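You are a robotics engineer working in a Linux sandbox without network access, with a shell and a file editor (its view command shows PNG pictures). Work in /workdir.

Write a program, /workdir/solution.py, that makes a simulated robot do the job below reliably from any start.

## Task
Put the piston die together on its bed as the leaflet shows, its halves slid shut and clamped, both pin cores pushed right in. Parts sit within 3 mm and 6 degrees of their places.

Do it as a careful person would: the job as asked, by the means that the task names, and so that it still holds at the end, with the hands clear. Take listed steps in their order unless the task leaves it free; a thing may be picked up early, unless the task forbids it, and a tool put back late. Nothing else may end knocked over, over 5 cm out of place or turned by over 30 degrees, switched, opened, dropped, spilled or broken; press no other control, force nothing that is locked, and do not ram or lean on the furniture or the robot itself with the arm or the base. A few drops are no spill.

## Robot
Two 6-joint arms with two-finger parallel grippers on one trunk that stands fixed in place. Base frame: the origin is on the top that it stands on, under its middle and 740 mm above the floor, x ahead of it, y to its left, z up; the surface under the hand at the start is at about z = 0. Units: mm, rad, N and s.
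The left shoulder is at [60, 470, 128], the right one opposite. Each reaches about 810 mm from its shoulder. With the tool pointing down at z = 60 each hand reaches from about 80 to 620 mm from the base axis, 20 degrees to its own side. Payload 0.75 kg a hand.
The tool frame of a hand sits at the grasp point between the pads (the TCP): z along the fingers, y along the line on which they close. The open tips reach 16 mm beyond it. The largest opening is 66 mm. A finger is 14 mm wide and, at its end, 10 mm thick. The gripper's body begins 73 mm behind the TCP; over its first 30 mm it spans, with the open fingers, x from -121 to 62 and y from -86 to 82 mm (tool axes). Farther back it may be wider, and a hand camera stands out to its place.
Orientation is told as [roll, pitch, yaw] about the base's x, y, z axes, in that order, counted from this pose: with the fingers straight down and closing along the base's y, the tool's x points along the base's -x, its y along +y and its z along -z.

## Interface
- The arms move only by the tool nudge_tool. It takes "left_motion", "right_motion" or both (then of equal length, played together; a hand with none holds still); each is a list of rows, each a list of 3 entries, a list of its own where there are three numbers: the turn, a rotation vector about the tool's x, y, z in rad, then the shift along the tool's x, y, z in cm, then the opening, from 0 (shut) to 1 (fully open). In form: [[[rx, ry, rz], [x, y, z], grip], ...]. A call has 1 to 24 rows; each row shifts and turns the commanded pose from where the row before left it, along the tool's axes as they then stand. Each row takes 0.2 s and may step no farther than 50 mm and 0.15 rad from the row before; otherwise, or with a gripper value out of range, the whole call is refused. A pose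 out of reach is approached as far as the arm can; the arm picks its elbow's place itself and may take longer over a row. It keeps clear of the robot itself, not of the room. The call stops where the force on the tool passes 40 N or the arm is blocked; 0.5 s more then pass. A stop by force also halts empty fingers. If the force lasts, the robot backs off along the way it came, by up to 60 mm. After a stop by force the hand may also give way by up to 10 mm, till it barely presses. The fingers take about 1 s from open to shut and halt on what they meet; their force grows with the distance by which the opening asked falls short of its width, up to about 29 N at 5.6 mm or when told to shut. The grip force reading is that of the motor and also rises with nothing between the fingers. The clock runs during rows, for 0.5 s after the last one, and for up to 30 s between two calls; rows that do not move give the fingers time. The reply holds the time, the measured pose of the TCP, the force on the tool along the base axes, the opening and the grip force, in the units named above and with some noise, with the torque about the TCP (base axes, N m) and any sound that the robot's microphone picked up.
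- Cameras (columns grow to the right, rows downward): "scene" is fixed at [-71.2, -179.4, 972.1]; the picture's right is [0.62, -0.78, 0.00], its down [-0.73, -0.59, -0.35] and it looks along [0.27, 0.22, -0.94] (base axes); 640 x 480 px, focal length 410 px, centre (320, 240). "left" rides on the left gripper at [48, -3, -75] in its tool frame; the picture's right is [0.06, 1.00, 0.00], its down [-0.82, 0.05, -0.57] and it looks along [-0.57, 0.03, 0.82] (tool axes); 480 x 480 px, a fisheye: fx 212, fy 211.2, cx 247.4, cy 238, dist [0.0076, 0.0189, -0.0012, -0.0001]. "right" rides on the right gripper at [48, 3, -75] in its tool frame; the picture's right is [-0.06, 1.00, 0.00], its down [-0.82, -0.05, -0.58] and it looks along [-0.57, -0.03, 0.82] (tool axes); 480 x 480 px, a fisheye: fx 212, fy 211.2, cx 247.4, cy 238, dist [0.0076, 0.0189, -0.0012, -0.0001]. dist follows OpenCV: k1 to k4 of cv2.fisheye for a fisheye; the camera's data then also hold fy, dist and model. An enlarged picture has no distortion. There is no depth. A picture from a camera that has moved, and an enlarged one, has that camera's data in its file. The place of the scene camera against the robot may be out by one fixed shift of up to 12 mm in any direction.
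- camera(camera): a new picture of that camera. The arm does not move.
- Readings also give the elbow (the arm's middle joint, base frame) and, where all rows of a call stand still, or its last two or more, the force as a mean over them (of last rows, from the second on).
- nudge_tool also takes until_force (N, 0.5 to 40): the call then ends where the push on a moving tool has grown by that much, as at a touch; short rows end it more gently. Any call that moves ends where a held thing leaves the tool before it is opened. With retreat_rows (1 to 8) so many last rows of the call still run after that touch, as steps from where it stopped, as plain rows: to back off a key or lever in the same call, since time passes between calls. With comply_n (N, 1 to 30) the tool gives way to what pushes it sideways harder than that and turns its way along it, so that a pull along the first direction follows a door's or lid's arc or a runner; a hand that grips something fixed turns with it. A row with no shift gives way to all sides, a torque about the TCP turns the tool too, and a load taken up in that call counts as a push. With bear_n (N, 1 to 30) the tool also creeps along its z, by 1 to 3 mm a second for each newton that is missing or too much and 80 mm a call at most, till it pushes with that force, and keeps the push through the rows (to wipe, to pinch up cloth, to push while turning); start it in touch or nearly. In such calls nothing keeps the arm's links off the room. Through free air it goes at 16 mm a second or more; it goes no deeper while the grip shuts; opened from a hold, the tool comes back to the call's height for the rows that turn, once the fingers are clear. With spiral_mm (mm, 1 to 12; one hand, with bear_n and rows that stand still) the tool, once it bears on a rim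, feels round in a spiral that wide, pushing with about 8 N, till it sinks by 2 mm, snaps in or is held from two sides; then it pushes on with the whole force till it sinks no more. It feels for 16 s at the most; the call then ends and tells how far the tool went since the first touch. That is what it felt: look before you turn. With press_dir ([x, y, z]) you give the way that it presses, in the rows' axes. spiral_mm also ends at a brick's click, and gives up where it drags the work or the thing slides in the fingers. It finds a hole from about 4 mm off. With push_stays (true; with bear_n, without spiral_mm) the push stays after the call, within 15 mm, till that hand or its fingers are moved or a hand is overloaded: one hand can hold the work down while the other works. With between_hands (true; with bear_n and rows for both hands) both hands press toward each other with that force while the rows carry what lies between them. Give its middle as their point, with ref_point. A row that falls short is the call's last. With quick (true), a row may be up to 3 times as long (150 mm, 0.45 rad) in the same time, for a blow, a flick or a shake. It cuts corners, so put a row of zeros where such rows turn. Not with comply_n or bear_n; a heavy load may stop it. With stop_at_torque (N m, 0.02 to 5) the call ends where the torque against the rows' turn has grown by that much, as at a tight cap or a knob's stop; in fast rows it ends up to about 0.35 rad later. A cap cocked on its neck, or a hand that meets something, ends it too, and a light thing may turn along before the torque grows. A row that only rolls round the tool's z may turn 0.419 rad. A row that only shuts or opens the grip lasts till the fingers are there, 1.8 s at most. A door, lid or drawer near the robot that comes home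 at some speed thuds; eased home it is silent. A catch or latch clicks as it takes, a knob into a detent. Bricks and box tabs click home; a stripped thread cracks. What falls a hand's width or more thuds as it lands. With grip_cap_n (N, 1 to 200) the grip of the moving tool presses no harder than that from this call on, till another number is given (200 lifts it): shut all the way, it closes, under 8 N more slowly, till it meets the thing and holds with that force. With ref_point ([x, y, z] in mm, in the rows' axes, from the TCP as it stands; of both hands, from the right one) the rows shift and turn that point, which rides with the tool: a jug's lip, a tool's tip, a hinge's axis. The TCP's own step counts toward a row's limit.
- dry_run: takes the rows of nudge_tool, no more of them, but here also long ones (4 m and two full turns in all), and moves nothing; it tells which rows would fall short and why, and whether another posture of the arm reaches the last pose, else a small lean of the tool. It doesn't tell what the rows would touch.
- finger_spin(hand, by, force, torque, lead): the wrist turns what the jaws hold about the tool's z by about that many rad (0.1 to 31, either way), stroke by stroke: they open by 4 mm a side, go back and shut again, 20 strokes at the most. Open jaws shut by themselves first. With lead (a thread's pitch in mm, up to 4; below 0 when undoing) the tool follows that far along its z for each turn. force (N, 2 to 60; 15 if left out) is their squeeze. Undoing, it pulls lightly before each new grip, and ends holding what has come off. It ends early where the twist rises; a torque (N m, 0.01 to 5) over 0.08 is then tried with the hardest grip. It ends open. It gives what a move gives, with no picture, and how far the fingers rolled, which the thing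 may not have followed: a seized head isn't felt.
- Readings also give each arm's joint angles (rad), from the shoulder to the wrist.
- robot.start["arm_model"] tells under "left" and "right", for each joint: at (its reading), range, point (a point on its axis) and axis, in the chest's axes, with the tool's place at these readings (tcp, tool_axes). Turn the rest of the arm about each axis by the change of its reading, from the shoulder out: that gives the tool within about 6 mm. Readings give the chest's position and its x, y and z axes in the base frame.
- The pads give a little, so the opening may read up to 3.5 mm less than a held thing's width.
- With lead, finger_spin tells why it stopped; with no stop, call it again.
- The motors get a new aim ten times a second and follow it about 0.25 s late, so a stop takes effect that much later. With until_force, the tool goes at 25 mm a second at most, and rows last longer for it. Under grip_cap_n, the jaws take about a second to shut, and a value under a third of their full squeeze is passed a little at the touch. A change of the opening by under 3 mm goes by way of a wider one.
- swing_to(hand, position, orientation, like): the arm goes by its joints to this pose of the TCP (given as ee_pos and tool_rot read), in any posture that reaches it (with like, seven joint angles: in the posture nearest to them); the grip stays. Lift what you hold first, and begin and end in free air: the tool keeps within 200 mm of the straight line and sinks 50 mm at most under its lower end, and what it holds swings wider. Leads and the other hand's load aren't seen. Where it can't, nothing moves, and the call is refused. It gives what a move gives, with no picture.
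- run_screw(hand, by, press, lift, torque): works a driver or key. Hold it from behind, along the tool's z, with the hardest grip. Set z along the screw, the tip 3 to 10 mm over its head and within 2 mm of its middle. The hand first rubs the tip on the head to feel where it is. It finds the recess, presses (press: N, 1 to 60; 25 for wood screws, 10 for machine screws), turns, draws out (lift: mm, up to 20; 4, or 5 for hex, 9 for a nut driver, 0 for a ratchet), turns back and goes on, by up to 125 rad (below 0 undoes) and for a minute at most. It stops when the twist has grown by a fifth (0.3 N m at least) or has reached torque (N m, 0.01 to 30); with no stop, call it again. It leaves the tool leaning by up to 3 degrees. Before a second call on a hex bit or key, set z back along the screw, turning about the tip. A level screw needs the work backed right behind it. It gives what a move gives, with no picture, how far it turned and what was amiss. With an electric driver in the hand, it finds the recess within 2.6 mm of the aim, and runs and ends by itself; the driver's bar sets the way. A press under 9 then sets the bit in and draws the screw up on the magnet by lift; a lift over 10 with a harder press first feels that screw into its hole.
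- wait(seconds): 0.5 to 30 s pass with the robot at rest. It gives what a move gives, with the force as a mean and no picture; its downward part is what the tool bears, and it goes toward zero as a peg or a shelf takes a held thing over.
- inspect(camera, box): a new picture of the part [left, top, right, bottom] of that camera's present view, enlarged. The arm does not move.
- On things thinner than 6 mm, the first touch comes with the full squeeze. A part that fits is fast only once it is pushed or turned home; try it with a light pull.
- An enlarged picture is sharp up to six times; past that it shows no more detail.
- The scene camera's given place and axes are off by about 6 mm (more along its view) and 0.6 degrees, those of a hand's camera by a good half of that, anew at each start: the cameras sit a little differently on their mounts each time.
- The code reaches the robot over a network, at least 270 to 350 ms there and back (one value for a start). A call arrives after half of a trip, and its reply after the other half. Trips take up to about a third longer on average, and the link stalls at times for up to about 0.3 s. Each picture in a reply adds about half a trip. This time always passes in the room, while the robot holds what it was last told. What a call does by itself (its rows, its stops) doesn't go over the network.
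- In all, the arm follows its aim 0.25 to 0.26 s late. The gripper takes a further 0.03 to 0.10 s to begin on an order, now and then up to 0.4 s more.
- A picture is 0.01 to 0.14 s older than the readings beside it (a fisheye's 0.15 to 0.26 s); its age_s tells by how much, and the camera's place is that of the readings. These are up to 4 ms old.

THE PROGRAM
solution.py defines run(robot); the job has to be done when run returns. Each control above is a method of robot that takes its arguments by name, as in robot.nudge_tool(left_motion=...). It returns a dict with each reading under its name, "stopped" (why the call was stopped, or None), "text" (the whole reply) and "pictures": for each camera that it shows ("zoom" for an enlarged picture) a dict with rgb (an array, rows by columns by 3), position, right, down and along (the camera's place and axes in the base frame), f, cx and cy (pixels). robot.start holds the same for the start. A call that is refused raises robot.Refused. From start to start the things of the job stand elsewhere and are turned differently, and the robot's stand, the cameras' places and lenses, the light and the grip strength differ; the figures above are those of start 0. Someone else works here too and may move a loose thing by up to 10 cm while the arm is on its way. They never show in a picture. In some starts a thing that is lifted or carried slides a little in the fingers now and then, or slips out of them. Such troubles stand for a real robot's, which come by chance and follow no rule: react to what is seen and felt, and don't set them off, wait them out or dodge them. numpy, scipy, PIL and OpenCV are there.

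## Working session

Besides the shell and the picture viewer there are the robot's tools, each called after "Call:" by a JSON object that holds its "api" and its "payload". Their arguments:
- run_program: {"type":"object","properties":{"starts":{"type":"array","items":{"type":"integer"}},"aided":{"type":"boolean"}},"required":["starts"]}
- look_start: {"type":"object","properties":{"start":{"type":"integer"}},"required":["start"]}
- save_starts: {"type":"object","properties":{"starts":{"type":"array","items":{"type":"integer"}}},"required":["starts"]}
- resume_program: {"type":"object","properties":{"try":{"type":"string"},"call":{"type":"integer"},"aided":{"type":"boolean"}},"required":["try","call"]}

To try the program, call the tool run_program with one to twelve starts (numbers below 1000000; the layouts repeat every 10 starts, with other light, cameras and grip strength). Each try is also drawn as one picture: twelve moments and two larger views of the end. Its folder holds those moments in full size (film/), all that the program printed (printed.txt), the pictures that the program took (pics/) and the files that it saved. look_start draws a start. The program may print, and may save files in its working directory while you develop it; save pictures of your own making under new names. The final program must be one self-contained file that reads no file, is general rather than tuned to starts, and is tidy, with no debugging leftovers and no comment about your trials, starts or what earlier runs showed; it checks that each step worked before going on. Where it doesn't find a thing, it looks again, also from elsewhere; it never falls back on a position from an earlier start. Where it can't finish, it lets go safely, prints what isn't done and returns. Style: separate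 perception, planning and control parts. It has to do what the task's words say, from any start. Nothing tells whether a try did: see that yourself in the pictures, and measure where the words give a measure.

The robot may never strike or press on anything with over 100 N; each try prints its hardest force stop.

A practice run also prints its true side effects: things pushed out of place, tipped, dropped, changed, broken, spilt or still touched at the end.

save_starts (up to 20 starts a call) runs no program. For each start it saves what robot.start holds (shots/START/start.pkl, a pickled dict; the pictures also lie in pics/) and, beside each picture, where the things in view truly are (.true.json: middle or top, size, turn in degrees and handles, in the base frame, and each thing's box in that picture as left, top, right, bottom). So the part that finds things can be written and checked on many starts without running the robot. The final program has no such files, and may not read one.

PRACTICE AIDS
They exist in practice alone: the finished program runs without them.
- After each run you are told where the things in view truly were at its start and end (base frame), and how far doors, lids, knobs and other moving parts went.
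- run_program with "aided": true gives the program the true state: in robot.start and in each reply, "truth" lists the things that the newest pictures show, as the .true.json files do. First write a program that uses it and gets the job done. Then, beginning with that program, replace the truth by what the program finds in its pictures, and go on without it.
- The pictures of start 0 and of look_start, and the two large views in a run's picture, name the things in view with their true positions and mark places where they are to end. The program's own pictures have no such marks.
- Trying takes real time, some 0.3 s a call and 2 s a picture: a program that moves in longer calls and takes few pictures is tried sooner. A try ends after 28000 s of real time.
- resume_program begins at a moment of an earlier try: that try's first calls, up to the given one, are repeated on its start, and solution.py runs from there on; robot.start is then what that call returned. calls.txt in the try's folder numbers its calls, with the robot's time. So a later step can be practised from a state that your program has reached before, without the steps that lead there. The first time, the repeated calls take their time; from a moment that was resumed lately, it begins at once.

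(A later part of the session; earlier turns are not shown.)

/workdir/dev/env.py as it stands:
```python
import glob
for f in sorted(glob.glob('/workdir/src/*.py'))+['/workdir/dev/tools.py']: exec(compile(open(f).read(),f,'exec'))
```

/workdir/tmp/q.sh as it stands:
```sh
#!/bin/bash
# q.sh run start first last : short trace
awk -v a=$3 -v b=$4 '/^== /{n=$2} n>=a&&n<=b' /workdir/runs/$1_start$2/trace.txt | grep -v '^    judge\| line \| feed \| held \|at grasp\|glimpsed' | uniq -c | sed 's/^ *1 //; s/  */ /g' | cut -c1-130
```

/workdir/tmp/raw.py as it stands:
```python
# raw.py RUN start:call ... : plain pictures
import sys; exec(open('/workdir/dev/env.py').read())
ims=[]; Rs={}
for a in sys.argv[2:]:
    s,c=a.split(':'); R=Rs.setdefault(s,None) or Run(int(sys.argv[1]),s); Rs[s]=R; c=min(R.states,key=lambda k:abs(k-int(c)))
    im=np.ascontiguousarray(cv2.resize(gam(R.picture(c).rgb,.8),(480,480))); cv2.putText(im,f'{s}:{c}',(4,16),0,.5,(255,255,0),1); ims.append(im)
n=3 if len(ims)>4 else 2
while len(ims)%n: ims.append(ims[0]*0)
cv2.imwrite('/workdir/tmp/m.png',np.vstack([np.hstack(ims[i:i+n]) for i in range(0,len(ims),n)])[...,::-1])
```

Call:
{"api": "run_program", "payload": {"starts": [187,188,189,190,191,192,193,194,195,196,204,214]}}

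```text
start 187: the program ran to its end; ended at 941 s after 408 calls; force stops 0; side effects: none; picture: runs/045_start187/film.png
truly, at the start (base frame, mm): side core middle [275.0, 321.0, 28.0], turned 90.0 degrees; side core middle [275.0, 219.0, 28.0], turned -90.0 degrees; wedge core middle [275.0, 270.0, 28.0], turned -90.0 degrees; left die half middle [324.0, 134.0, 24.0], turned -102.0 degrees; die clamp middle [34.0, 119.0, 17.0], turned -114.0 degrees; pin core middle [170.0, 236.0, 15.0], turned 0.0 degrees; dowel middle [206.0, -435.0, 19.0], turned -90.0 degrees; right die half middle [338.0, -133.0, 24.0], turned -129.0 degrees; die clamp middle [142.0, 152.0, 17.0], turned -88.0 degrees; pin core middle [170.0, -336.0, 15.0], turned 180.0 degrees; dowel middle [254.0, -435.0, 19.0], turned -90.0 degrees; ring insert middle [44.0, 246.0, 5.0], turned -100.0 degrees; crown die middle [358.0, -320.0, 12.0], turned -61.0 degrees; feeder sleeve middle [-13.0, -93.0, 18.0], turned -66.0 degrees; foam filter middle [140.0, -176.0, 9.0], turned -122.0 degrees; pouring cup middle [12.0, -313.0, 20.0], turned -96.0 degrees
truly, at the end (base frame, mm): side core middle [210.0, -38.0, 35.0], turned 90.0 degrees; wedge core middle [210.0, -50.0, 35.0], turned 90.0 degrees; left die half middle [197.0, -28.0, 46.0], turned -89.0 degrees; die clamp middle [133.0, -50.0, 67.0], turned 90.0 degrees; pin core middle [210.0, -10.0, 42.0], turned 67.0 degrees; dowel middle [239.0, -75.0, 75.0], turned 106.0 degrees; right die half middle [197.0, -72.0, 46.0], turned -89.0 degrees; die clamp middle [261.0, -50.0, 67.0], turned -89.0 degrees; pin core middle [211.0, -91.0, 42.0], turned 86.0 degrees; dowel middle [239.0, -23.0, 75.0], turned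 -90.0 degrees; crown die middle [215.0, -49.0, 82.0], turned -89.0 degrees; feeder sleeve middle [210.0, -49.0, 98.0], turned -110.0 degrees; foam filter middle [161.0, -50.0, 69.0], turned -39.0 degrees; pouring cup middle [161.0, -50.0, 90.0], turned 39.0 degrees; leaflet middle [546.0, -109.0, 133.0], turned -90.0 degrees

start 188: the program ran to its end; ended at 1075 s after 481 calls; force stops 0; side effects: none; picture: runs/045_start188/film.png
truly, at the start (base frame, mm): side core middle [275.0, 321.0, 28.0], turned 90.0 degrees; side core middle [275.0, 219.0, 28.0], turned -90.0 degrees; wedge core middle [275.0, 270.0, 28.0], turned -90.0 degrees; left die half middle [294.0, 112.0, 24.0], turned -114.0 degrees; die clamp middle [153.0, 97.0, 17.0], turned -103.0 degrees; pin core middle [170.0, 236.0, 15.0], turned 0.0 degrees; dowel middle [206.0, -435.0, 19.0], turned -90.0 degrees; right die half middle [307.0, -226.0, 24.0], turned -85.0 degrees; die clamp middle [66.0, 196.0, 17.0], turned -78.0 degrees; pin core middle [170.0, -336.0, 15.0], turned 180.0 degrees; dowel middle [254.0, -435.0, 19.0], turned -90.0 degrees; ring insert middle [54.0, 287.0, 5.0], turned -64.0 degrees; crown die middle [268.0, -312.0, 12.0], turned -89.0 degrees; feeder sleeve middle [116.0, -161.0, 18.0], turned -113.0 degrees; foam filter middle [-1.0, -204.0, 9.0], turned -109.0 degrees; pouring cup middle [159.0, -253.0, 20.0], turned -99.0 degrees
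truly, at the end (base frame, mm): side core middle [210.0, -38.0, 35.0], turned 90.0 degrees; wedge core middle [210.0, -50.0, 35.0], turned 90.0 degrees; left die half middle [197.0, -28.0, 46.0], turned -90.0 degrees; die clamp middle [262.0, -51.0, 67.0], turned -90.0 degrees; pin core middle [211.0, -9.0, 42.0], turned 85.0 degrees; dowel middle [240.0, -24.0, 75.0], turned 12.0 degrees; right die half middle [197.0, -72.0, 46.0], turned -90.0 degrees; die clamp middle [133.0, -50.0, 67.0], turned 90.0 degrees; pin core middle [210.0, -91.0, 42.0], turned 81.0 degrees; dowel middle [239.0, -76.0, 75.0], turned 15.0 degrees; crown die middle [215.0, -49.0, 82.0], turned -90.0 degrees; feeder sleeve middle [211.0, -49.0, 98.0], turned 40.0 degrees; foam filter middle [160.0, -49.0, 69.0], turned 47.0 degrees; pouring cup middle [160.0, -49.0, 90.0], turned -105.0 degrees

start 189: the program ran to its end; ended at 948 s after 407 calls; force stops 0; side effects: none; picture: runs/045_start189/film.png
truly, at the start (base frame, mm): side core middle [275.0, 371.0, 28.0], turned 90.0 degrees; side core middle [275.0, 269.0, 28.0], turned -90.0 degrees; wedge core middle [275.0, 320.0, 28.0], turned -90.0 degrees; left die half middle [181.0, 186.0, 24.0], turned -81.0 degrees; die clamp middle [11.0, 130.0, 17.0], turned -71.0 degrees; pin core middle [170.0, 286.0, 15.0], turned 0.0 degrees; dowel middle [206.0, -385.0, 19.0], turned -90.0 degrees; right die half middle [211.0, -169.0, 24.0], turned -81.0 degrees; die clamp middle [89.0, 276.0, 17.0], turned -67.0 degrees; pin core middle [170.0, -286.0, 15.0], turned 180.0 degrees; dowel middle [254.0, -385.0, 19.0], turned -90.0 degrees; ring insert middle [14.0, 276.0, 5.0], turned -119.0 degrees;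 crown die middle [316.0, -291.0, 12.0], turned -115.0 degrees; feeder sleeve middle [70.0, -37.0, 18.0], turned -101.0 degrees; foam filter middle [75.0, -228.0, 9.0], turned -90.0 degrees; pouring cup middle [11.0, -238.0, 20.0], turned -77.0 degrees
truly, at the end (base frame, mm): side core middle [210.0, -12.0, 35.0], turned -90.0 degrees; wedge core middle [210.0, 0.0, 35.0], turned 90.0 degrees; left die half middle [197.0, 22.0, 46.0], turned -90.0 degrees; die clamp middle [261.0, 0.0, 67.0], turned 90.0 degrees; pin core middle [210.0, 41.0, 42.0], turned 98.0 degrees; dowel middle [240.0, -26.0, 75.0], turned 135.0 degrees; right die half middle [197.0, -22.0, 46.0], turned -90.0 degrees; die clamp middle [133.0, 0.0, 67.0], turned 89.0 degrees; pin core middle [210.0, -40.0, 42.0], turned 66.0 degrees; dowel middle [240.0, 26.0, 75.0], turned 165.0 degrees; crown die middle [215.0, 0.0, 82.0], turned -90.0 degrees; feeder sleeve middle [212.0, 1.0, 98.0], turned 76.0 degrees; foam filter middle [161.0, 1.0, 69.0], turned 67.0 degrees; pouring cup middle [160.0, 1.0, 90.0], turned -78.0 degrees; leaflet middle [504.0, 91.0, 133.0], turned -97.0 degrees

start 190: the program ran to its end; ended at 962 s after 420 calls; force stops 0; side effects: none; picture: runs/045_start190/film.png
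truly, at the start (base frame, mm): side core middle [275.0, 421.0, 28.0], turned 90.0 degrees; side core middle [275.0, 319.0, 28.0], turned -90.0 degrees; wedge core middle [275.0, 370.0, 28.0], turned -90.0 degrees; left die half middle [235.0, 186.0, 24.0], turned -103.0 degrees; die clamp middle [69.0, 140.0, 17.0], turned -73.0 degrees; pin core middle [170.0, 336.0, 15.0], turned 0.0 degrees; dowel middle [206.0, -335.0, 19.0], turned -90.0 degrees; right die half middle [268.0, -101.0, 24.0], turned -106.0 degrees; die clamp middle [108.0, 283.0, 17.0], turned -94.0 degrees; pin core middle [170.0, -236.0, 15.0], turned 180.0 degrees; dowel middle [254.0, -335.0, 19.0], turned -90.0 degrees; ring insert middle [32.0, 334.0, 5.0], turned -81.0 degrees; crown die middle [368.0, -226.0, 12.0], turned -96.0 degrees; feeder sleeve middle [9.0, -105.0, 18.0], turned -66.0 degrees; foam filter middle [8.0, -162.0, 9.0], turned -98.0 degrees; pouring cup middle [41.0, -274.0, 20.0], turned -121.0 degrees
truly, at the end (base frame, mm): side core middle [210.0, 38.0, 35.0], turned -90.0 degrees; wedge core middle [210.0, 50.0, 35.0], turned 90.0 degrees; left die half middle [197.0, 72.0, 46.0], turned -90.0 degrees; die clamp middle [261.0, 50.0, 67.0], turned -89.0 degrees; pin core middle [210.0, 91.0, 42.0], turned 87.0 degrees; dowel middle [239.0, 23.0, 75.0], turned 179.0 degrees; right die half middle [197.0, 28.0, 46.0], turned -90.0 degrees; die clamp middle [133.0, 50.0, 67.0], turned 90.0 degrees; pin core middle [210.0, 9.0, 42.0], turned 85.0 degrees; dowel middle [239.0, 75.0, 75.0], turned -74.0 degrees; crown die middle [214.0, 49.0, 82.0], turned -90.0 degrees; feeder sleeve middle [210.0, 48.0, 98.0], turned 176.0 degrees; foam filter middle [160.0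, 50.0, 69.0], turned -93.0 degrees; pouring cup middle [160.0, 50.0, 90.0], turned -46.0 degrees; leaflet middle [509.0, 110.0, 133.0], turned -83.0 degrees

start 191: the program ran to its end; ended at 864 s after 390 calls; force stops 0; side effects: none; picture: runs/045_start191/film.png
truly, at the start (base frame, mm): side core middle [275.0, 371.0, 28.0], turned 90.0 degrees; side core middle [275.0, 269.0, 28.0], turned -90.0 degrees; wedge core middle [275.0, 320.0, 28.0], turned -90.0 degrees; left die half middle [304.0, 185.0, 24.0], turned -96.0 degrees; die clamp middle [52.0, 81.0, 17.0], turned -101.0 degrees; pin core middle [170.0, 286.0, 15.0], turned 0.0 degrees; dowel middle [206.0, -385.0, 19.0], turned -90.0 degrees; right die half middle [333.0, -164.0, 24.0], turned -102.0 degrees; die clamp middle [-8.0, 141.0, 17.0], turned -90.0 degrees; pin core middle [170.0, -286.0, 15.0], turned 180.0 degrees; dowel middle [254.0, -385.0, 19.0], turned -90.0 degrees; ring insert middle [103.0, 224.0, 5.0], turned -122.0 degrees; crown die middle [355.0, -307.0, 12.0], turned -54.0 degrees; feeder sleeve middle [26.0, -114.0, 18.0], turned -111.0 degrees; foam filter middle [130.0, -162.0, 9.0], turned -69.0 degrees; pouring cup middle [14.0, -309.0, 20.0], turned -88.0 degrees
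truly, at the end (base frame, mm): side core middle [210.0, 12.0, 35.0], turned 90.0 degrees; wedge core middle [210.0, 0.0, 35.0], turned 90.0 degrees; left die half middle [197.0, 22.0, 46.0], turned -90.0 degrees; die clamp middle [261.0, 0.0, 67.0], turned -90.0 degrees; pin core middle [210.0, 40.0, 42.0], turned 78.0 degrees; dowel middle [239.0, -26.0, 75.0], turned 75.0 degrees; right die half middle [197.0, -22.0, 46.0], turned -90.0 degrees; die clamp middle [134.0, -1.0, 67.0], turned -91.0 degrees; pin core middle [210.0, -41.0, 42.0], turned 97.0 degrees; dowel middle [239.0, 26.0, 75.0], turned -104.0 degrees; crown die middle [214.0, 0.0, 82.0], turned -90.0 degrees; feeder sleeve middle [210.0, 0.0, 98.0], turned -139.0 degrees; foam filter middle [160.0, 0.0, 69.0], turned 77.0 degrees; pouring cup middle [160.0, 0.0, 90.0], turned 49.0 degrees

start 192: the program ran to its end; ended at 1405 s after 568 calls; force stops 0; side effects: none; picture: runs/045_start192/film.png
truly, at the start (base frame, mm): side core middle [275.0, 421.0, 28.0], turned 90.0 degrees; side core middle [275.0, 319.0, 28.0], turned -90.0 degrees; wedge core middle [275.0, 370.0, 28.0], turned -90.0 degrees; left die half middle [237.0, 210.0, 24.0], turned -60.0 degrees; die clamp middle [85.0, 176.0, 17.0], turned -121.0 degrees; pin core middle [170.0, 336.0, 15.0], turned 0.0 degrees; dowel middle [206.0, -335.0, 19.0], turned -90.0 degrees; right die half middle [295.0, -109.0, 24.0], turned -82.0 degrees; die clamp middle [132.0, 187.0, 17.0], turned -113.0 degrees; pin core middle [170.0, -236.0, 15.0], turned 180.0 degrees; dowel middle [254.0, -335.0, 19.0], turned -90.0 degrees; ring insert middle [27.0, 300.0, 5.0], turned -85.0 degrees; crown die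 middle [336.0, -219.0, 12.0], turned -74.0 degrees; feeder sleeve middle [37.0, -109.0, 18.0], turned -129.0 degrees; foam filter middle [1.0, -161.0, 9.0], turned -112.0 degrees; pouring cup middle [0.0, -291.0, 20.0], turned -122.0 degrees
truly, at the end (base frame, mm): side core middle [210.0, 62.0, 35.0], turned 89.0 degrees; side core middle [210.0, 38.0, 35.0], turned -90.0 degrees; wedge core middle [210.0, 50.0, 35.0], turned 90.0 degrees; left die half middle [197.0, 72.0, 46.0], turned -90.0 degrees; die clamp middle [133.0, 50.0, 67.0], turned 90.0 degrees; pin core middle [211.0, 91.0, 42.0], turned 105.0 degrees; right die half middle [197.0, 28.0, 46.0], turned -90.0 degrees; die clamp middle [260.0, 50.0, 67.0], turned -90.0 degrees; pin core middle [210.0, 10.0, 42.0], turned 5.0 degrees; ring insert middle [211.0, 50.0, 65.0], turned 95.0 degrees; crown die middle [215.0, 51.0, 82.0], turned -90.0 degrees; feeder sleeve middle [-5.0, -63.0, 18.0], turned -132.0 degrees; foam filter middle [161.0, 50.0, 69.0], turned 40.0 degrees; pouring cup middle [161.0, 51.0, 90.0], turned -47.0 degrees
8:ok156 15:FAIL387

start 193: the program ran to its end; ended at 972 s after 381 calls; force stops 0; side effects: none; picture: runs/045_start193/film.png
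truly, at the start (base frame, mm): side core middle [275.0, 421.0, 28.0], turned 90.0 degrees; side core middle [275.0, 319.0, 28.0], turned -90.0 degrees; wedge core middle [275.0, 370.0, 28.0], turned -90.0 degrees; left die half middle [299.0, 192.0, 24.0], turned -117.0 degrees; die clamp middle [183.0, 204.0, 17.0], turned -98.0 degrees; pin core middle [170.0, 336.0, 15.0], turned 0.0 degrees; dowel middle [206.0, -335.0, 19.0], turned -90.0 degrees; right die half middle [219.0, -113.0, 24.0], turned -57.0 degrees; die clamp middle [1.0, 219.0, 17.0], turned -116.0 degrees; pin core middle [170.0, -236.0, 15.0], turned 180.0 degrees; dowel middle [254.0, -335.0, 19.0], turned -90.0 degrees; ring insert middle [121.0, 260.0, 5.0], turned -54.0 degrees; crown die middle [340.0, -249.0, 12.0], turned -66.0 degrees; feeder sleeve middle [49.0, -140.0, 18.0], turned -63.0 degrees; foam filter middle [99.0, -180.0, 9.0], turned -80.0 degrees; pouring cup middle [92.0, -257.0, 20.0], turned -66.0 degrees
truly, at the end (base frame, mm): side core middle [210.0, 62.0, 35.0], turned 90.0 degrees; side core middle [210.0, 38.0, 35.0], turned -90.0 degrees; wedge core middle [210.0, 50.0, 35.0], turned 90.0 degrees; left die half middle [197.0, 72.0, 46.0], turned -90.0 degrees; die clamp middle [261.0, 50.0, 67.0], turned -90.0 degrees; dowel middle [206.0, -335.0, 19.0], turned -90.0 degrees; right die half middle [197.0, 28.0, 46.0], turned -90.0 degrees; die clamp middle [134.0, 51.0, 67.0], turned 89.0 degrees; pin core middle [211.0, 90.0, 42.0], turned -173.0 degrees; dowel middle [254.0, -335.0, 19.0], turned -90.0 degrees; ring insert middle [121.0, 260.0, 5.0], turned -54.0 degrees; crown die middle [340.0, -249.0, 12.0], turned -66.0 degrees; feeder sleeve middle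 [49.0, -140.0, 18.0], turned -63.0 degrees; foam filter middle [99.0, -180.0, 9.0], turned -80.0 degrees; pouring cup middle [92.0, -257.0, 20.0], turned -66.0 degrees; leaflet middle [515.0, 152.0, 133.0], turned -91.0 degrees
7:ok446 8:FAIL126

start 194: the program ran to its end; ended at 996 s after 426 calls; force stops 0; side effects: none; picture: runs/045_start194/film.png
truly, at the start (base frame, mm): side core middle [275.0, 421.0, 28.0], turned 90.0 degrees; side core middle [275.0, 319.0, 28.0], turned -90.0 degrees; wedge core middle [275.0, 370.0, 28.0], turned -90.0 degrees; left die half middle [184.0, 198.0, 24.0], turned -86.0 degrees; die clamp middle [132.0, 258.0, 17.0], turned -57.0 degrees; pin core middle [170.0, 336.0, 15.0], turned 0.0 degrees; dowel middle [206.0, -335.0, 19.0], turned -90.0 degrees; right die half middle [240.0, -150.0, 24.0], turned -82.0 degrees; die clamp middle [71.0, 179.0, 17.0], turned -84.0 degrees; pin core middle [170.0, -236.0, 15.0], turned 180.0 degrees; dowel middle [254.0, -335.0, 19.0], turned -90.0 degrees; ring insert middle [45.0, 342.0, 5.0], turned -74.0 degrees; crown die middle [346.0, -245.0, 12.0], turned -113.0 degrees; feeder sleeve middle [78.0, -85.0, 18.0], turned -119.0 degrees; foam filter middle [64.0, -156.0, 9.0], turned -86.0 degrees; pouring cup middle [17.0, -271.0, 20.0], turned -117.0 degrees
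truly, at the end (base frame, mm): side core middle [210.0, 38.0, 35.0], turned -90.0 degrees; wedge core middle [210.0, 50.0, 35.0], turned 90.0 degrees; left die half middle [197.0, 72.0, 46.0], turned -90.0 degrees; die clamp middle [134.0, 51.0, 67.0], turned 88.0 degrees; pin core middle [210.0, 91.0, 42.0], turned 90.0 degrees; dowel middle [239.0, 24.0, 75.0], turned -180.0 degrees; right die half middle [197.0, 28.0, 46.0], turned -91.0 degrees; die clamp middle [261.0, 50.0, 67.0], turned -91.0 degrees; pin core middle [210.0, 10.0, 42.0], turned 62.0 degrees; dowel middle [240.0, 76.0, 75.0], turned -61.0 degrees; crown die middle [215.0, 51.0, 82.0], turned -91.0 degrees; feeder sleeve middle [211.0, 51.0, 98.0], turned 147.0 degrees; foam filter middle [160.0, 51.0, 69.0], turned 63.0 degrees; pouring cup middle [160.0, 50.0, 90.0], turned -94.0 degrees; leaflet middle [470.0, 99.0, 133.0], turned -96.0 degrees

start 195: the program ran to its end; ended at 969 s after 425 calls; force stops 0; side effects: none; picture: runs/045_start195/film.png
truly, at the start (base frame, mm): side core middle [275.0, 371.0, 28.0], turned 90.0 degrees; side core middle [275.0, 269.0, 28.0], turned -90.0 degrees; wedge core middle [275.0, 320.0, 28.0], turned -90.0 degrees; left die half middle [334.0, 167.0, 24.0], turned -106.0 degrees; die clamp middle [123.0, 200.0, 17.0], turned -56.0 degrees; pin core middle [170.0, 286.0, 15.0], turned 0.0 degrees; dowel middle [206.0, -385.0, 19.0], turned -90.0 degrees; right die half middle [205.0, -201.0, 24.0], turned -97.0 degrees; die clamp middle [129.0, 146.0, 17.0], turned -63.0 degrees; pin core middle [170.0, -286.0, 15.0], turned 180.0 degrees; dowel middle [254.0, -385.0, 19.0], turned -90.0 degrees; ring insert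 middle [20.0, 279.0, 5.0], turned -76.0 degrees; crown die middle [340.0, -246.0, 12.0], turned -91.0 degrees; feeder sleeve middle [45.0, -88.0, 18.0], turned -59.0 degrees; foam filter middle [37.0, -261.0, 9.0], turned -91.0 degrees; pouring cup middle [95.0, -292.0, 20.0], turned -86.0 degrees
truly, at the end (base frame, mm): side core middle [210.0, 12.0, 35.0], turned 90.0 degrees; wedge core middle [210.0, 0.0, 35.0], turned 90.0 degrees; left die half middle [197.0, 22.0, 46.0], turned -90.0 degrees; die clamp middle [133.0, 0.0, 67.0], turned -90.0 degrees; pin core middle [210.0, 41.0, 42.0], turned 82.0 degrees; dowel middle [240.0, -26.0, 75.0], turned -165.0 degrees; right die half middle [197.0, -22.0, 46.0], turned -90.0 degrees; die clamp middle [261.0, 0.0, 67.0], turned -90.0 degrees; pin core middle [210.0, -40.0, 42.0], turned 88.0 degrees; dowel middle [240.0, 26.0, 75.0], turned 150.0 degrees; crown die middle [215.0, 1.0, 82.0], turned -91.0 degrees; feeder sleeve middle [211.0, 1.0, 98.0], turned 163.0 degrees; foam filter middle [160.0, 0.0, 69.0], turned -93.0 degrees; pouring cup middle [160.0, 0.0, 90.0], turned 126.0 degrees; leaflet middle [510.0, -131.0, 133.0], turned -89.0 degrees

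start 196: the program ran to its end; ended at 1173 s after 496 calls; force stops 0; side effects: none; picture: runs/045_start196/film.png
truly, at the start (base frame, mm): side core middle [275.0, 421.0, 28.0], turned 90.0 degrees; side core middle [275.0, 319.0, 28.0], turned -90.0 degrees; wedge core middle [275.0, 370.0, 28.0], turned -90.0 degrees; left die half middle [169.0, 210.0, 24.0], turned -117.0 degrees; die clamp middle [81.0, 109.0, 17.0], turned -116.0 degrees; pin core middle [170.0, 336.0, 15.0], turned 0.0 degrees; dowel middle [206.0, -335.0, 19.0], turned -90.0 degrees; right die half middle [193.0, -116.0, 24.0], turned -51.0 degrees; die clamp middle [12.0, 235.0, 17.0], turned -93.0 degrees; pin core middle [170.0, -236.0, 15.0], turned 180.0 degrees; dowel middle [254.0, -335.0, 19.0], turned -90.0 degrees; ring insert middle [67.0, 321.0, 5.0], turned -58.0 degrees; crown die middle [357.0, -198.0, 12.0], turned -107.0 degrees; feeder sleeve middle [57.0, -68.0, 18.0], turned -106.0 degrees; foam filter middle [59.0, -183.0, 9.0], turned -72.0 degrees; pouring cup middle [96.0, -291.0, 20.0], turned -110.0 degrees
truly, at the end (base frame, mm): side core middle [210.0, 62.0, 35.0], turned 90.0 degrees; side core middle [210.0, 38.0, 35.0], turned -90.0 degrees; wedge core middle [210.0, 50.0, 35.0], turned 90.0 degrees; left die half middle [197.0, 72.0, 46.0], turned -90.0 degrees; die clamp middle [261.0, 50.0, 67.0], turned 91.0 degrees; pin core middle [210.0, 91.0, 42.0], turned 89.0 degrees; dowel middle [239.0, 76.0, 75.0], turned -45.0 degrees; right die half middle [197.0, 28.0, 46.0], turned -89.0 degrees; die clamp middle [133.0, 49.0, 67.0], turned -89.0 degrees; pin core middle [211.0, 9.0, 42.0], turned 99.0 degrees;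 dowel middle [239.0, 24.0, 75.0], turned 75.0 degrees; crown die middle [214.0, 50.0, 82.0], turned -90.0 degrees; feeder sleeve middle [210.0, 50.0, 98.0], turned -117.0 degrees; foam filter middle [160.0, 50.0, 69.0], turned 86.0 degrees; pouring cup middle [160.0, 50.0, 90.0], turned 172.0 degrees; leaflet middle [457.0, 128.0, 133.0], turned -103.0 degrees
14:ok178

start 204: the program ran to its end; ended at 1215 s after 513 calls; force stops 0; side effects: none; picture: runs/045_start204/film.png
truly, at the start (base frame, mm): side core middle [275.0, 421.0, 28.0], turned 90.0 degrees; side core middle [275.0, 319.0, 28.0], turned -90.0 degrees; wedge core middle [275.0, 370.0, 28.0], turned -90.0 degrees; left die half middle [184.0, 198.0, 24.0], turned -86.0 degrees; die clamp middle [132.0, 258.0, 17.0], turned -57.0 degrees; pin core middle [170.0, 336.0, 15.0], turned 0.0 degrees; dowel middle [206.0, -335.0, 19.0], turned -90.0 degrees; right die half middle [240.0, -150.0, 24.0], turned -82.0 degrees; die clamp middle [71.0, 179.0, 17.0], turned -84.0 degrees; pin core middle [170.0, -236.0, 15.0], turned 180.0 degrees; dowel middle [254.0, -335.0, 19.0], turned -90.0 degrees; ring insert middle [45.0, 342.0, 5.0], turned -74.0 degrees; crown die middle [346.0, -245.0, 12.0], turned -113.0 degrees; feeder sleeve middle [78.0, -85.0, 18.0], turned -119.0 degrees; foam filter middle [64.0, -156.0, 9.0], turned -86.0 degrees; pouring cup middle [17.0, -271.0, 20.0], turned -117.0 degrees
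truly, at the end (base frame, mm): side core middle [210.0, 38.0, 35.0], turned -90.0 degrees; wedge core middle [210.0, 50.0, 35.0], turned 90.0 degrees; left die half middle [197.0, 71.0, 46.0], turned -88.0 degrees; die clamp middle [133.0, 48.0, 67.0], turned -89.0 degrees; pin core middle [209.0, 90.0, 42.0], turned 68.0 degrees; dowel middle [238.0, 76.0, 75.0], turned -73.0 degrees; right die half middle [197.0, 28.0, 46.0], turned -88.0 degrees; die clamp middle [261.0, 51.0, 67.0], turned -88.0 degrees; pin core middle [211.0, 9.0, 42.0], turned 81.0 degrees; dowel middle [239.0, 24.0, 75.0], turned -147.0 degrees; crown die middle [214.0, 49.0, 82.0], turned -89.0 degrees; feeder sleeve middle [209.0, 49.0, 98.0], turned 157.0 degrees; foam filter middle [160.0, 48.0, 69.0], turned 71.0 degrees; pouring cup middle [160.0, 48.0, 90.0], turned -105.0 degrees; leaflet middle [470.0, 99.0, 133.0], turned -96.0 degrees
6:ok304

start 214: the program ran to its end; ended at 922 s after 398 calls; force stops 0; side effects: none; picture: runs/045_start214/film.png
truly, at the start (base frame, mm): side core middle [275.0, 421.0, 28.0], turned 90.0 degrees; side core middle [275.0, 319.0, 28.0], turned -90.0 degrees; wedge core middle [275.0, 370.0, 28.0], turned -90.0 degrees; left die half middle [184.0, 198.0, 24.0], turned -86.0 degrees; die clamp middle [132.0, 258.0, 17.0], turned -57.0 degrees; pin core middle [170.0, 336.0, 15.0], turned 0.0 degrees; dowel middle [206.0, -335.0, 19.0], turned -90.0 degrees; right die half middle [240.0, -150.0, 24.0], turned -82.0 degrees; die clamp middle [71.0, 179.0, 17.0], turned -84.0 degrees; pin core middle [170.0, -236.0, 15.0], turned 180.0 degrees; dowel middle [254.0, -335.0, 19.0], turned -90.0 degrees; ring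 insert middle [45.0, 342.0, 5.0], turned -74.0 degrees; crown die middle [346.0, -245.0, 12.0], turned -113.0 degrees; feeder sleeve middle [78.0, -85.0, 18.0], turned -119.0 degrees; foam filter middle [64.0, -156.0, 9.0], turned -86.0 degrees; pouring cup middle [17.0, -271.0, 20.0], turned -117.0 degrees
truly, at the end (base frame, mm): side core middle [210.0, 38.0, 35.0], turned -90.0 degrees; wedge core middle [210.0, 50.0, 35.0], turned 90.0 degrees; left die half middle [197.0, 72.0, 46.0], turned -91.0 degrees; die clamp middle [133.0, 51.0, 67.0], turned 89.0 degrees; pin core middle [211.0, 90.0, 42.0], turned 77.0 degrees; dowel middle [239.0, 23.0, 75.0], turned -150.0 degrees; right die half middle [197.0, 28.0, 46.0], turned -91.0 degrees; die clamp middle [261.0, 49.0, 67.0], turned -91.0 degrees; pin core middle [210.0, 9.0, 42.0], turned 81.0 degrees; dowel middle [239.0, 76.0, 75.0], turned -60.0 degrees; crown die middle [215.0, 49.0, 82.0], turned -91.0 degrees; feeder sleeve middle [211.0, 49.0, 98.0], turned 150.0 degrees; foam filter middle [160.0, 50.0, 69.0], turned 64.0 degrees; pouring cup middle [160.0, 50.0, 90.0], turned -39.0 degrees; leaflet middle [470.0, 99.0, 133.0], turned -96.0 degrees
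```

```bash
cd /workdir; tmp/q.sh 045 193 7 9 | head -70; echo ------; tmp/q.sh 045 192 8 8 | head -40; tmp/q.sh 045 192 15 16 | head -50
```

```text
== 7 left pin core at call 171 t=392 wall=614 cpu=78
 [172] grasp left 9.47 21.20 0.85 0.00 left pin core
left pin core: the pin core slipped out of the fingers
 [227] grasp right 1.87 43.60 0.80 0.00 [ 262. -146.54 10.8 90. ]
 [239] look failed
 [241] look failed
 [251] found pin core [ 265.43 -146.7 11.47] 89.95 60.03
 [300] grasp left 13.74 21.20 32.50 32.00 left pin core
 [328] done [-0.33 2.63 0.1 ] 1.49
 [331] pressed [-1.67 1.51 0.28] [-2.3 2.8 -0.9]
 [334] done [-0.32 0.62 0.07] 2.14
== 8 right pin core at call 334 t=838 wall=1278 cpu=243
 8 right pin core: the pin core isn't to be seen
Not done: right pin core, ring insert, left dowel, right dowel, foam filter, crown die, pouring cup, feeder sleeve
end 971.8 1411.9032621383667 {'swing_to': 1.0, 'nudge_tool': 382.4, 'camera': 117.0, 'dry_run': 104.5, 'inspect': 85.4}
------
== 8 right pin core at call 210 t=485 wall=713 cpu=91
 [212] grasp right 9.06 21.20 0.40 0.00 right pin core
right pin core: the pin core slipped out of the fingers
 [227] found pin core [ 18.2 -82.2 10.93] 87.40 -136.82
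 [228] grasp right 8.43 43.60 10.33 10.00 [ 239. -125. 10.8 90. ]
 [235] look failed
 [239] look failed
 [241] look failed
 [251] found pin core [ 239.44 -121.91 11.53] 89.66 -0.23
 [252] grasp right 8.00 21.20 0.34 0.00 right pin core
 [260] look failed
 [272] done [ 0.11 -0.34 0.02] 2.29
== 15 feeder sleeve at call 436 t=1012 wall=1369 cpu=181
 [440] found feeder sleeve [-10.5 -59.75 -0.02] 0.03 5.50
 [442] grasp right 19.01 26.10 20.03 18.52 feeder sleeve
 [447] !! None None right hand out of reach, approached as far as the arm can: row 4 (row 4: the arm would meet the robot's body; 
feeder sleeve: the feeder sleeve isn't where it was
 [452] found feeder sleeve [-10.12 -59.14 -0.01] 0.02 -4.83
 [453] grasp right 24.65 26.10 41.02 41.18 feeder sleeve
 [459] !! None None right hand out of reach, approached as far as the arm can: row 2 (row 2: the arm would meet the robot's body; 
feeder sleeve: something keeps the fingers from the feeder sleeve
 [464] found feeder sleeve [-10.18 -59.07 -0.01] 0.02 -4.88
 [469] grasp right 25.54 26.10 49.01 49.00 [ 235. -125. 0. 0.]
 [475] !! None None right hand out of reach, approached as far as the arm can: row 2 (row 2: the arm would meet the robot's body; 
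feeder sleeve: something keeps the fingers from the feeder sleeve
 [480] found feeder sleeve [-10.35 -58.72 -0.18] 0.67 -5.80
 [484] grasp right 24.34 26.10 41.45 41.00 [ 235. -125. 0. 0.]
 [496] look failed
 [497] !! None None right hand out of reach, approached as far as the arm can: row 2 (row 2: the arm would meet the robot's body; 
 [499] !! None None right hand out of reach, approached as far as the arm can: row 1 (row 1: the arm would meet the robot's body; 
 [501] !! None None right hand out of reach, approached as far as the arm can: row 1 (row 1: the arm would meet the robot's body; 
feeder sleeve: the arm was stopped on its way
 [503] !! None None right hand out of reach, approached as far as the arm can: row 1 (row 1: the arm would meet the robot's body; 
 [506] !! None None right hand out of reach, approached as far as the arm can: row 1 (row 1: the arm would meet the robot's body; 
 [509] !! None None right hand out of reach, approached as far as the arm can: row 1 (row 1: the arm would meet the robot's body; 
 [513] !! None None right hand out of reach, approached as far as the arm can: row 1 (row 1: the arm would meet the robot's body; 
 [519] !! None None right hand out of reach, approached as far as the arm can: row 1 (row 1: the arm would meet the robot's body; 
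feeder sleeve: the arm was stopped on its way
 [525] !! None None right hand out of reach, approached as far as the arm can: row 2 (row 2: the arm would meet the robot's body; 
 [531] !! None None right hand out of reach, approached as far as the arm can: row 1 (row 1: the arm would meet the robot's body; 
feeder sleeve: the arm was stopped on its way
 [537] !! None None right hand out of reach, approached as far as the arm can: row 1 (row 1: the arm would meet the robot's body; 
 [543] !! None None right hand out of reach, approached as far as the arm can: row 1 (row 1: the arm would meet the robot's body; 
feeder sleeve: the arm was stopped on its way
 [549] !! None None right hand out of reach, approached as far as the arm can: row 1 (row 1: the arm would meet the robot's body; 
 [555] !! None None right hand out of reach, approached as far as the arm can: row 1 (row 1: the arm would meet the robot's body; 
feeder sleeve: the arm was stopped on its way
 [561] !! None None right hand out of reach, approached as far as the arm can: row 1 (row 1: the arm would meet the robot's body; 
 [562] !! None None right hand out of reach, approached as far as the arm can: row 1 (row 1: the arm would meet the robot's body; 
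parking: the arm was stopped on its way
 [568] !! None None right hand out of reach, approached as far as the arm can: row 1 (row 1: the arm would meet the robot's body; 
Not done: feeder sleeve
end 1404.5 1830.5904667377472 {'swing_to': 1.1, 'nudge_tool': 596.0, 'camera': 82.6, 'dry_run': 186.0, 'inspect': 190.8}
```

```bash
cd /workdir; tmp/q.sh 045 204 6 6 | head -50; echo -----; tmp/q.sh 045 196 14 14 | head -30; for s in 194 204 214 190; do awk '/^== /{n=$2} n==9' runs/045_start$s/trace.txt | grep "held\|grasp\|done" | sed 's/  */ /g' | cut -c1-110; echo; done
```

```text
== 6 near clamp at call 157 t=356 wall=521 cpu=68
 [158] grasp left 3.79 30.00 0.11 0.00 near clamp
near clamp: the clamp slipped out of the fingers
 [174] found clamp [ 92.6 330.89 16.26] 91.93 8.14
near clamp: no grasp reaches the clamp
 [182] found clamp [ 92.69 330.89 16.87] 92.07 8.03
near clamp: no grasp reaches the clamp
 [191] found clamp [ 92.81 330.98 17.14] 92.11 8.30
near clamp: no grasp reaches the clamp
 [201] found clamp [ 92.86 331.06 17.24] 92.17 8.14
near clamp: no grasp reaches the clamp
 [211] found clamp [ 92.91 331.19 17.34] 92.19 8.11
near clamp: no grasp reaches the clamp
 [221] found clamp [ 88.09 364.85 15. ] 89.92 -171.82
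 [222] grasp left 18.05 15.80 40.92 49.00 near clamp
 [237] centre 5.52 [ 2.05 -0.23 0. ]
 [238] centre 5.11 [1.71 0.13 0. ]
 [239] centre 3.53 [-0.65 -1.01 0. ]
 [244] fed 0.63 [ 0.82 -1.33 0. ]
 [246] done [1.21 1.48 1.55] 2.75
 [255] shifted -0.25 [ 0.72 -0.5 -0. ]
 [257] shifted -0.35 [0.15 0.27 0. ]
 [259] done [ 0.71 0.36 -0.92] 2.29
-----
== 14 pouring cup at call 362 t=837 wall=1179 cpu=139
 [363] grasp right 4.69 41.50 0.05 0.00 pouring cup
 [371] look failed
pouring cup: the pouring cup slipped out of the fingers
 [380] found pouring cup [ 99.57 -285.07 15.89] 80.74 -122.45
 [381] grasp right 1.55 41.50 0.74 1.80 [ 240.3 -150. 15.94 81.8 ]
 [392] look failed
 [394] look failed
 [405] found pouring cup [ 240.26 -150.06 16.06] 81.73 -1.03
 [406] grasp right 14.17 41.50 32.73 49.00 pouring cup
 [424] done [0.69 0.41 0.69] 0.93
 [227] grasp left 14.58 51.80 0.06 0.00 ring insert
 [233] at grasp [-0.43 -0.16 -1.13]
 [235] held True [0.19 0.28 0.07] [ 0.1 0.72 -0.97] 50.8
 [250] done [ 0.2 -0.17 -0.35] 1.97

 [304] grasp left 13.80 51.80 0.91 0.00 ring insert
 [310] at grasp [-1.26 -0.73 -0.96]
 [312] held True [0.29 0.45 0.17] [-0.64 -0.23 -0.78] 50.4
 [316] held True [-0.04 -0.05 0.35] [ 0.35 -1.72 0.19] 50.3
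 [329] done [ 0.16 -0.2 -0.09] 1.15

 [217] grasp left 14.28 51.80 0.09 0.00 ring insert
 [223] at grasp [-0.2 0.89 -0.44]
 [229] held True [-0.12 -0.16 0.22] [-0.33 -1.39 0.15] 50.4
 [231] held True [-0.06 0.03 -0.09] [-0.3 1.29 -0.1 ] 50.4
 [244] done [-0.08 0.09 0.54] 1.82

 [232] grasp left 13.69 51.80 0.05 0.00 ring insert
 [238] at grasp [-0.13 -1.4 -0.27]
 [240] held True [-0.16 0.2 0.45] [ 0.21 0.02 -0.6 ] 50.4
 [244] held True [-0.12 -0.04 0.01] [-0.49 -1.09 0.15] 50.4
 [246] held True [ 0.14 -0.03 -0.13] [0. 2.23 0.11] 50.4
 [248] held True [-0.28 -0.06 0.38] [-0.81 -0.96 -0.19] 50.4
 [263] done [-0.35 0.66 1.63] 0.82
```

```bash
cd /workdir; awk '/^== /{n=$2} n==7' runs/045_start193/trace.txt | sed 's/  */ /g' | cut -c1-150 | head -24; sed -n 172,200p runs/045_start193/calls.txt | tr '\n' ';'; python tmp/raw.py 045 193:178 193:180 193:184 193:187 193:190 193:193 193:196 193:199 193:202
```

```text
== 7 left pin core at call 171 t=392 wall=614 cpu=78
 [172] grasp left 9.47 21.20 0.85 0.00 left pin core
 [177] at grasp [-1.25 0.01 -0.46]
 [180] !! stopped in row 16 (left hand): the held thing left the tool; the commanded pose is now the measured one None left joints allow a turn about 
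left pin core: the pin core slipped out of the fingers
 [227] grasp right 1.87 43.60 0.80 0.00 [ 262. -146.54 10.8 90. ]
 [233] at grasp [ 0.54 -0.2 -0.33]
 [235] held True [-0.04 0.13 0.34] [-1.67 -0.77 -0.21] 43.2
 [239] look failed
 [241] look failed
 [241] line 5.70 [ 0.83 -0.63 0. ] 0.35
 [242] feed 0.28 [1.14 1.13 0. ] [ 0.2 -2.2 8.4]
 [243] feed -0.59 [1.43 1.44 0. ] [ 0.2 -0.3 14.3]
 [247] glimpsed pin core [ 265.08 -146.61 10.77] 89.25 58.13
 [251] found pin core [ 265.43 -146.7 11.47] 89.95 60.03
 [300] grasp left 13.74 21.20 32.50 32.00 left pin core
 [306] at grasp [-3.09 -1.61 -0.21]
 [307] at grasp [-0.63 -1.56 1.26]
 [309] at grasp [-0.34 -0.12 1.23]
 [317] line 6.95 [ 1.92 -0.02 -0.67] 0.69
 [319] line 5.52 [ 1.41 -0.01 -0.82] 0.76
 [321] line 3.38 [-0.36 0. 0.2 ] 0.75
 [322] feed 23.33 [-1. 0.01 -0.5 ] [ 0. 2.2 -1.4]
 [323] feed 16.02 [-0.02 0. -2.74] [-1.4 4.4 -3.1]
172 393.3 s dry_run;173 398.9 s nudge_tool;174 399.2 s camera;175 402.1 s nudge_tool;176 402.4 s inspect;177 405.1 s nudge_tool;178 406.5 s nudge_tool;179 406.8 s inspect;180 411.2 s nudge_tool;181 411.6 s dry_run;182 416.9 s nudge_tool;183 417.2 s camera;184 421.8 s dry_run;185 426.0 s nudge_tool;186 426.3 s camera;187 430.6 s dry_run;188 434.9 s nudge_tool;189 435.2 s camera;190 439.9 s dry_run;191 442.5 s nudge_tool;192 442.9 s camera;193 447.9 s dry_run;194 451.1 s nudge_tool;195 451.4 s camera;196 456.6 s dry_run;197 459.9 s nudge_tool;198 460.2 s camera;199 464.2 s dry_run;200 468.5 s nudge_tool;
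```

View /workdir/tmp/m.png

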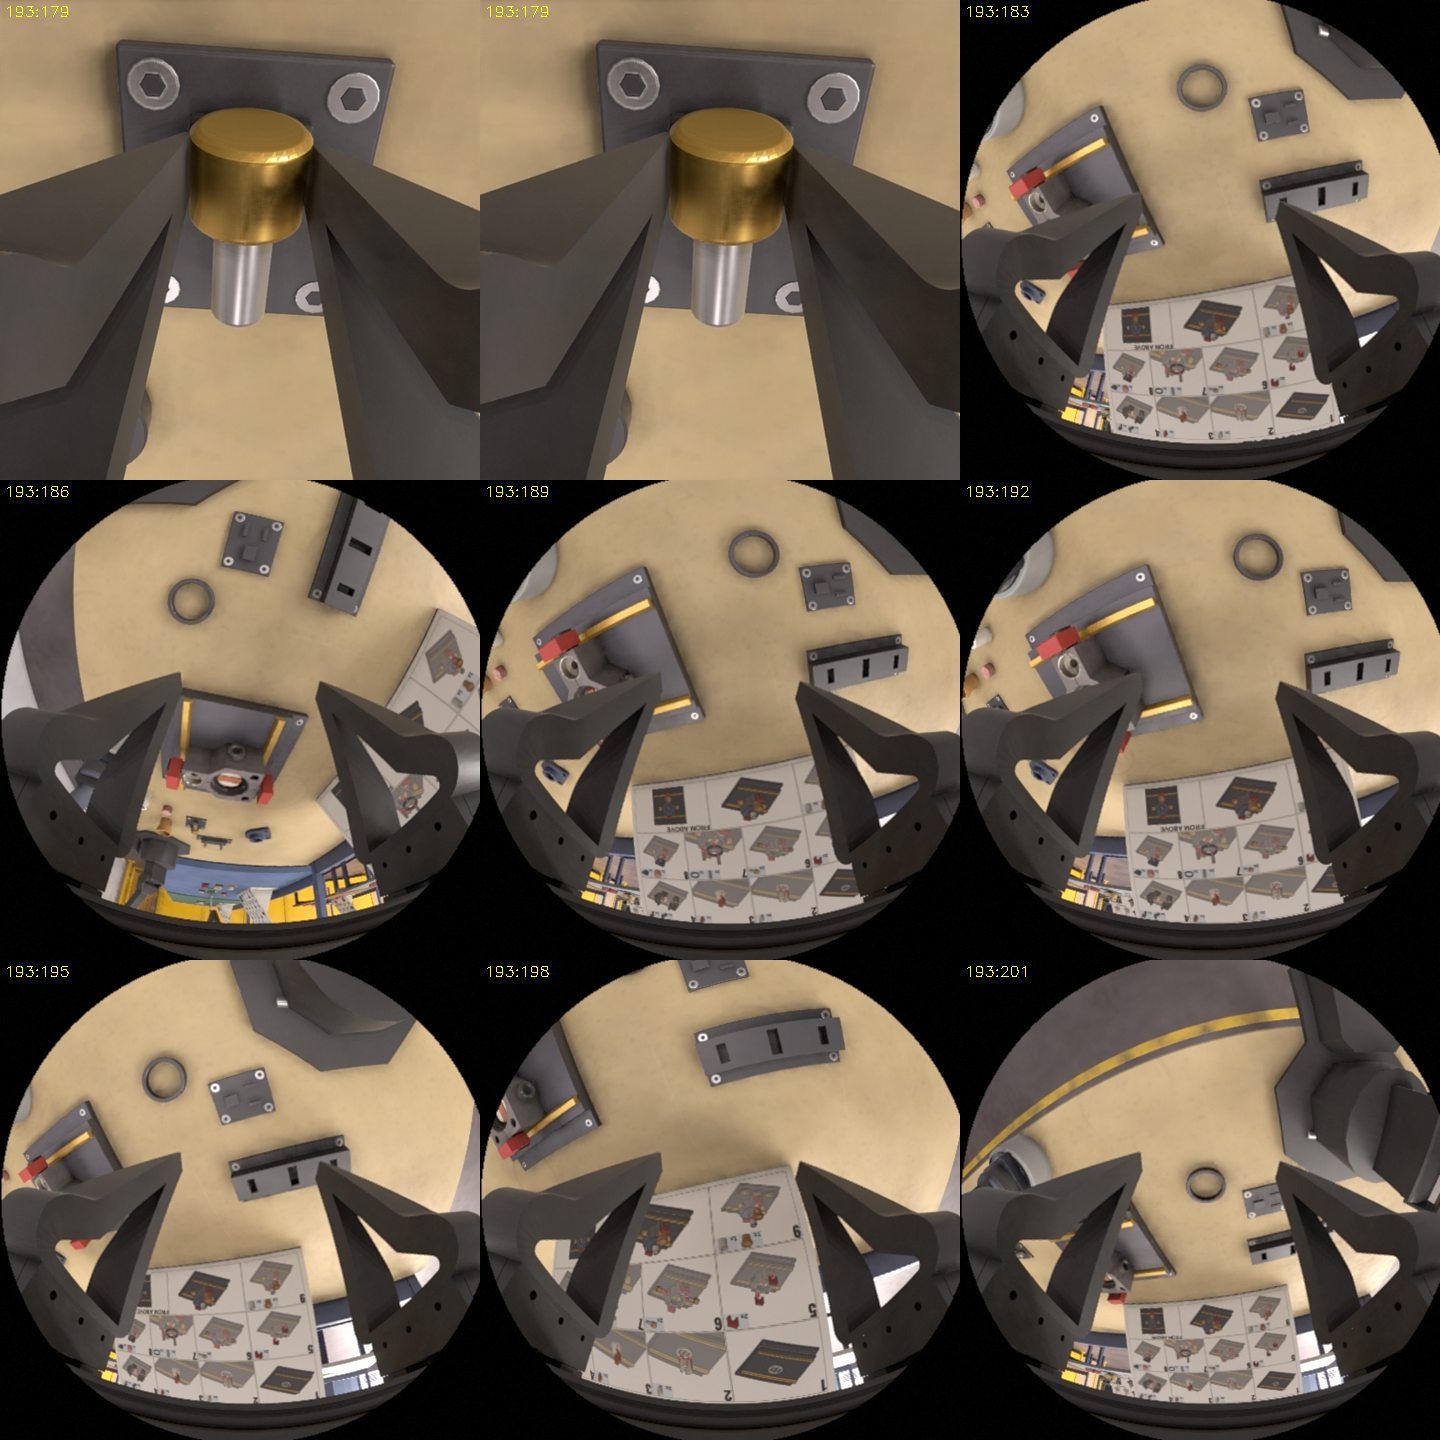

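```bash
cd /workdir; awk '/^== /{n=$2} n>=15' runs/045_start192/trace.txt | sed 's/  */ /g' | grep -v judge | cut -c1-420 | head -34; sed -n 437,512p runs/045_start192/calls.txt | awk '{printf "%s:%s ",$1,substr($4,1,3)}'; python tmp/raw.py 045 192:440 192:446 192:452 192:458 192:474 192:488 192:490 192:493 192:496
```

```text
== 15 feeder sleeve at call 436 t=1012 wall=1369 cpu=181
 [440] glimpsed feeder sleeve [-10.5 -59.75 -0.02] 0.03 5.50
 [440] found feeder sleeve [-10.5 -59.75 -0.02] 0.03 5.50
 [442] grasp right 19.01 26.10 20.03 18.52 feeder sleeve
 [447] !! None None right hand out of reach, approached as far as the arm can: row 4 (row 4: the arm would meet the robot's body; short by 5.0 mm and 0.0 rad) | right joints allow a turn about the tool's z of: [0.524, -0.698]
feeder sleeve: the feeder sleeve isn't where it was
 [452] glimpsed feeder sleeve [-10.12 -59.14 -0.01] 0.02 -4.83
 [452] found feeder sleeve [-10.12 -59.14 -0.01] 0.02 -4.83
 [453] grasp right 24.65 26.10 41.02 41.18 feeder sleeve
 [459] !! None None right hand out of reach, approached as far as the arm can: row 2 (row 2: the arm would meet the robot's body; short by 4.0 mm and 0.0 rad) | right joints allow a turn about the tool's z of: [1.047, -0.698]
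feeder sleeve: something keeps the fingers from the feeder sleeve
 [464] glimpsed feeder sleeve [-10.18 -59.07 -0.01] 0.02 -4.88
 [464] found feeder sleeve [-10.18 -59.07 -0.01] 0.02 -4.88
 [469] grasp right 25.54 26.10 49.01 49.00 [ 235. -125. 0. 0.]
 [475] !! None None right hand out of reach, approached as far as the arm can: row 2 (row 2: the arm would meet the robot's body; short by 4.0 mm and 0.0 rad) | right joints allow a turn about the tool's z of: [0.873, -5.236]
feeder sleeve: something keeps the fingers from the feeder sleeve
 [480] glimpsed feeder sleeve [-10.35 -58.72 -0.18] 0.67 -5.80
 [480] found feeder sleeve [-10.35 -58.72 -0.18] 0.67 -5.80
 [484] grasp right 24.34 26.10 41.45 41.00 [ 235. -125. 0. 0.]
 [493] at grasp [1.91 1.45 0.84]
 [494] at grasp [-0.2 -0.75 0.12]
 [496] look failed
 [497] !! None None right hand out of reach, approached as far as the arm can: row 2 (row 2: the arm would meet the robot's body; short by 7.0 mm and 0.017 rad) | right joints allow a turn about the tool's z of: [0.524, 0.0]
 [499] !! None None right hand out of reach, approached as far as the arm can: row 1 (row 1: the arm would meet the robot's body; short by 29.0 mm and 0.017 rad) | right joints allow a turn about the tool's z of: [0.524, 0.0]
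 [501] !! None None right hand out of reach, approached as far as the arm can: row 1 (row 1: the arm would meet the robot's body; short by 29.0 mm and 0.017 rad) | right joints allow a turn about the tool's z of: [0.524, 0.0]
feeder sleeve: the arm was stopped on its way
 [503] !! None None right hand out of reach, approached as far as the arm can: row 1 (row 1: the arm would meet the robot's body; short by 34.0 mm and 0.017 rad) | right joints allow a turn about the tool's z of: [0.524, 0.0]
 [506] !! None None right hand out of reach, approached as far as the arm can: row 1 (row 1: the arm would meet the robot's body; short by 32.0 mm and 0.017 rad) | right joints allow a turn about the tool's z of: [0.524, 0.0]
 [509] !! None None right hand out of reach, approached as far as the arm can: row 1 (row 1: the arm would meet the robot's body; short by 32.0 mm and 0.017 rad) | right joints allow a turn about the tool's z of: [0.524, 0.0]
 [513] !! None None right hand out of reach, approached as far as the arm can: row 1 (row 1: the arm would meet the robot's body; short by 7.0 mm and 0.017 rad) | right joints allow a turn about the tool's z of: [0.349, 0.0]
 [519] !! None None right hand out of reach, approached as far as the arm can: row 1 (row 1: the arm would meet the robot's body; short by 30.0 mm and 0.017 rad) | right joints allow a turn about the tool's z of: [0.524, 0.0]
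feeder sleeve: the arm was stopped on its way
 [525] !! None None right hand out of reach, approached as far as the arm can: row 2 (row 2: the arm would meet the robot's body; short by 8.0 mm and 0.017 rad) | right joints allow a turn about the tool's z of: [0.524, 0.0]
 [531] !! None None right hand out of reach, approached as far as the arm can: row 1 (row 1: the arm would meet the robot's body; short by 32.0 mm and 0.017 rad) | right joints allow a turn about the tool's z of: [0.524, 0.0]
437:dry 438:nud 439:nud 440:cam 441:dry 442:dry 443:nud 444:nud 445:nud 446:cam 447:nud 448:nud 449:dry 450:nud 451:nud 452:cam 453:dry 454:nud 455:nud 456:cam 457:nud 458:ins 459:nud 460:nud 461:dry 462:nud 463:nud 464:cam 465:dry 466:dry 467:dry 468:dry 469:dry 470:nud 471:nud 472:cam 473:nud 474:ins 475:nud 476:nud 477:dry 478:nud 479:nud 480:cam 481:dry 482:dry 483:dry 484:dry 485:nud 486:nud 487:nud 488:nud 489:nud 490:cam 491:nud 492:ins 493:nud 494:nud 495:nud 496:ins 497:nud 498:dry 499:nud 500:dry 501:nud 502:dry 503:nud 504:dry 505:dry 506:nud 507:dry 508:dry 509:nud 510:dry 511:dry 512:nud 
```

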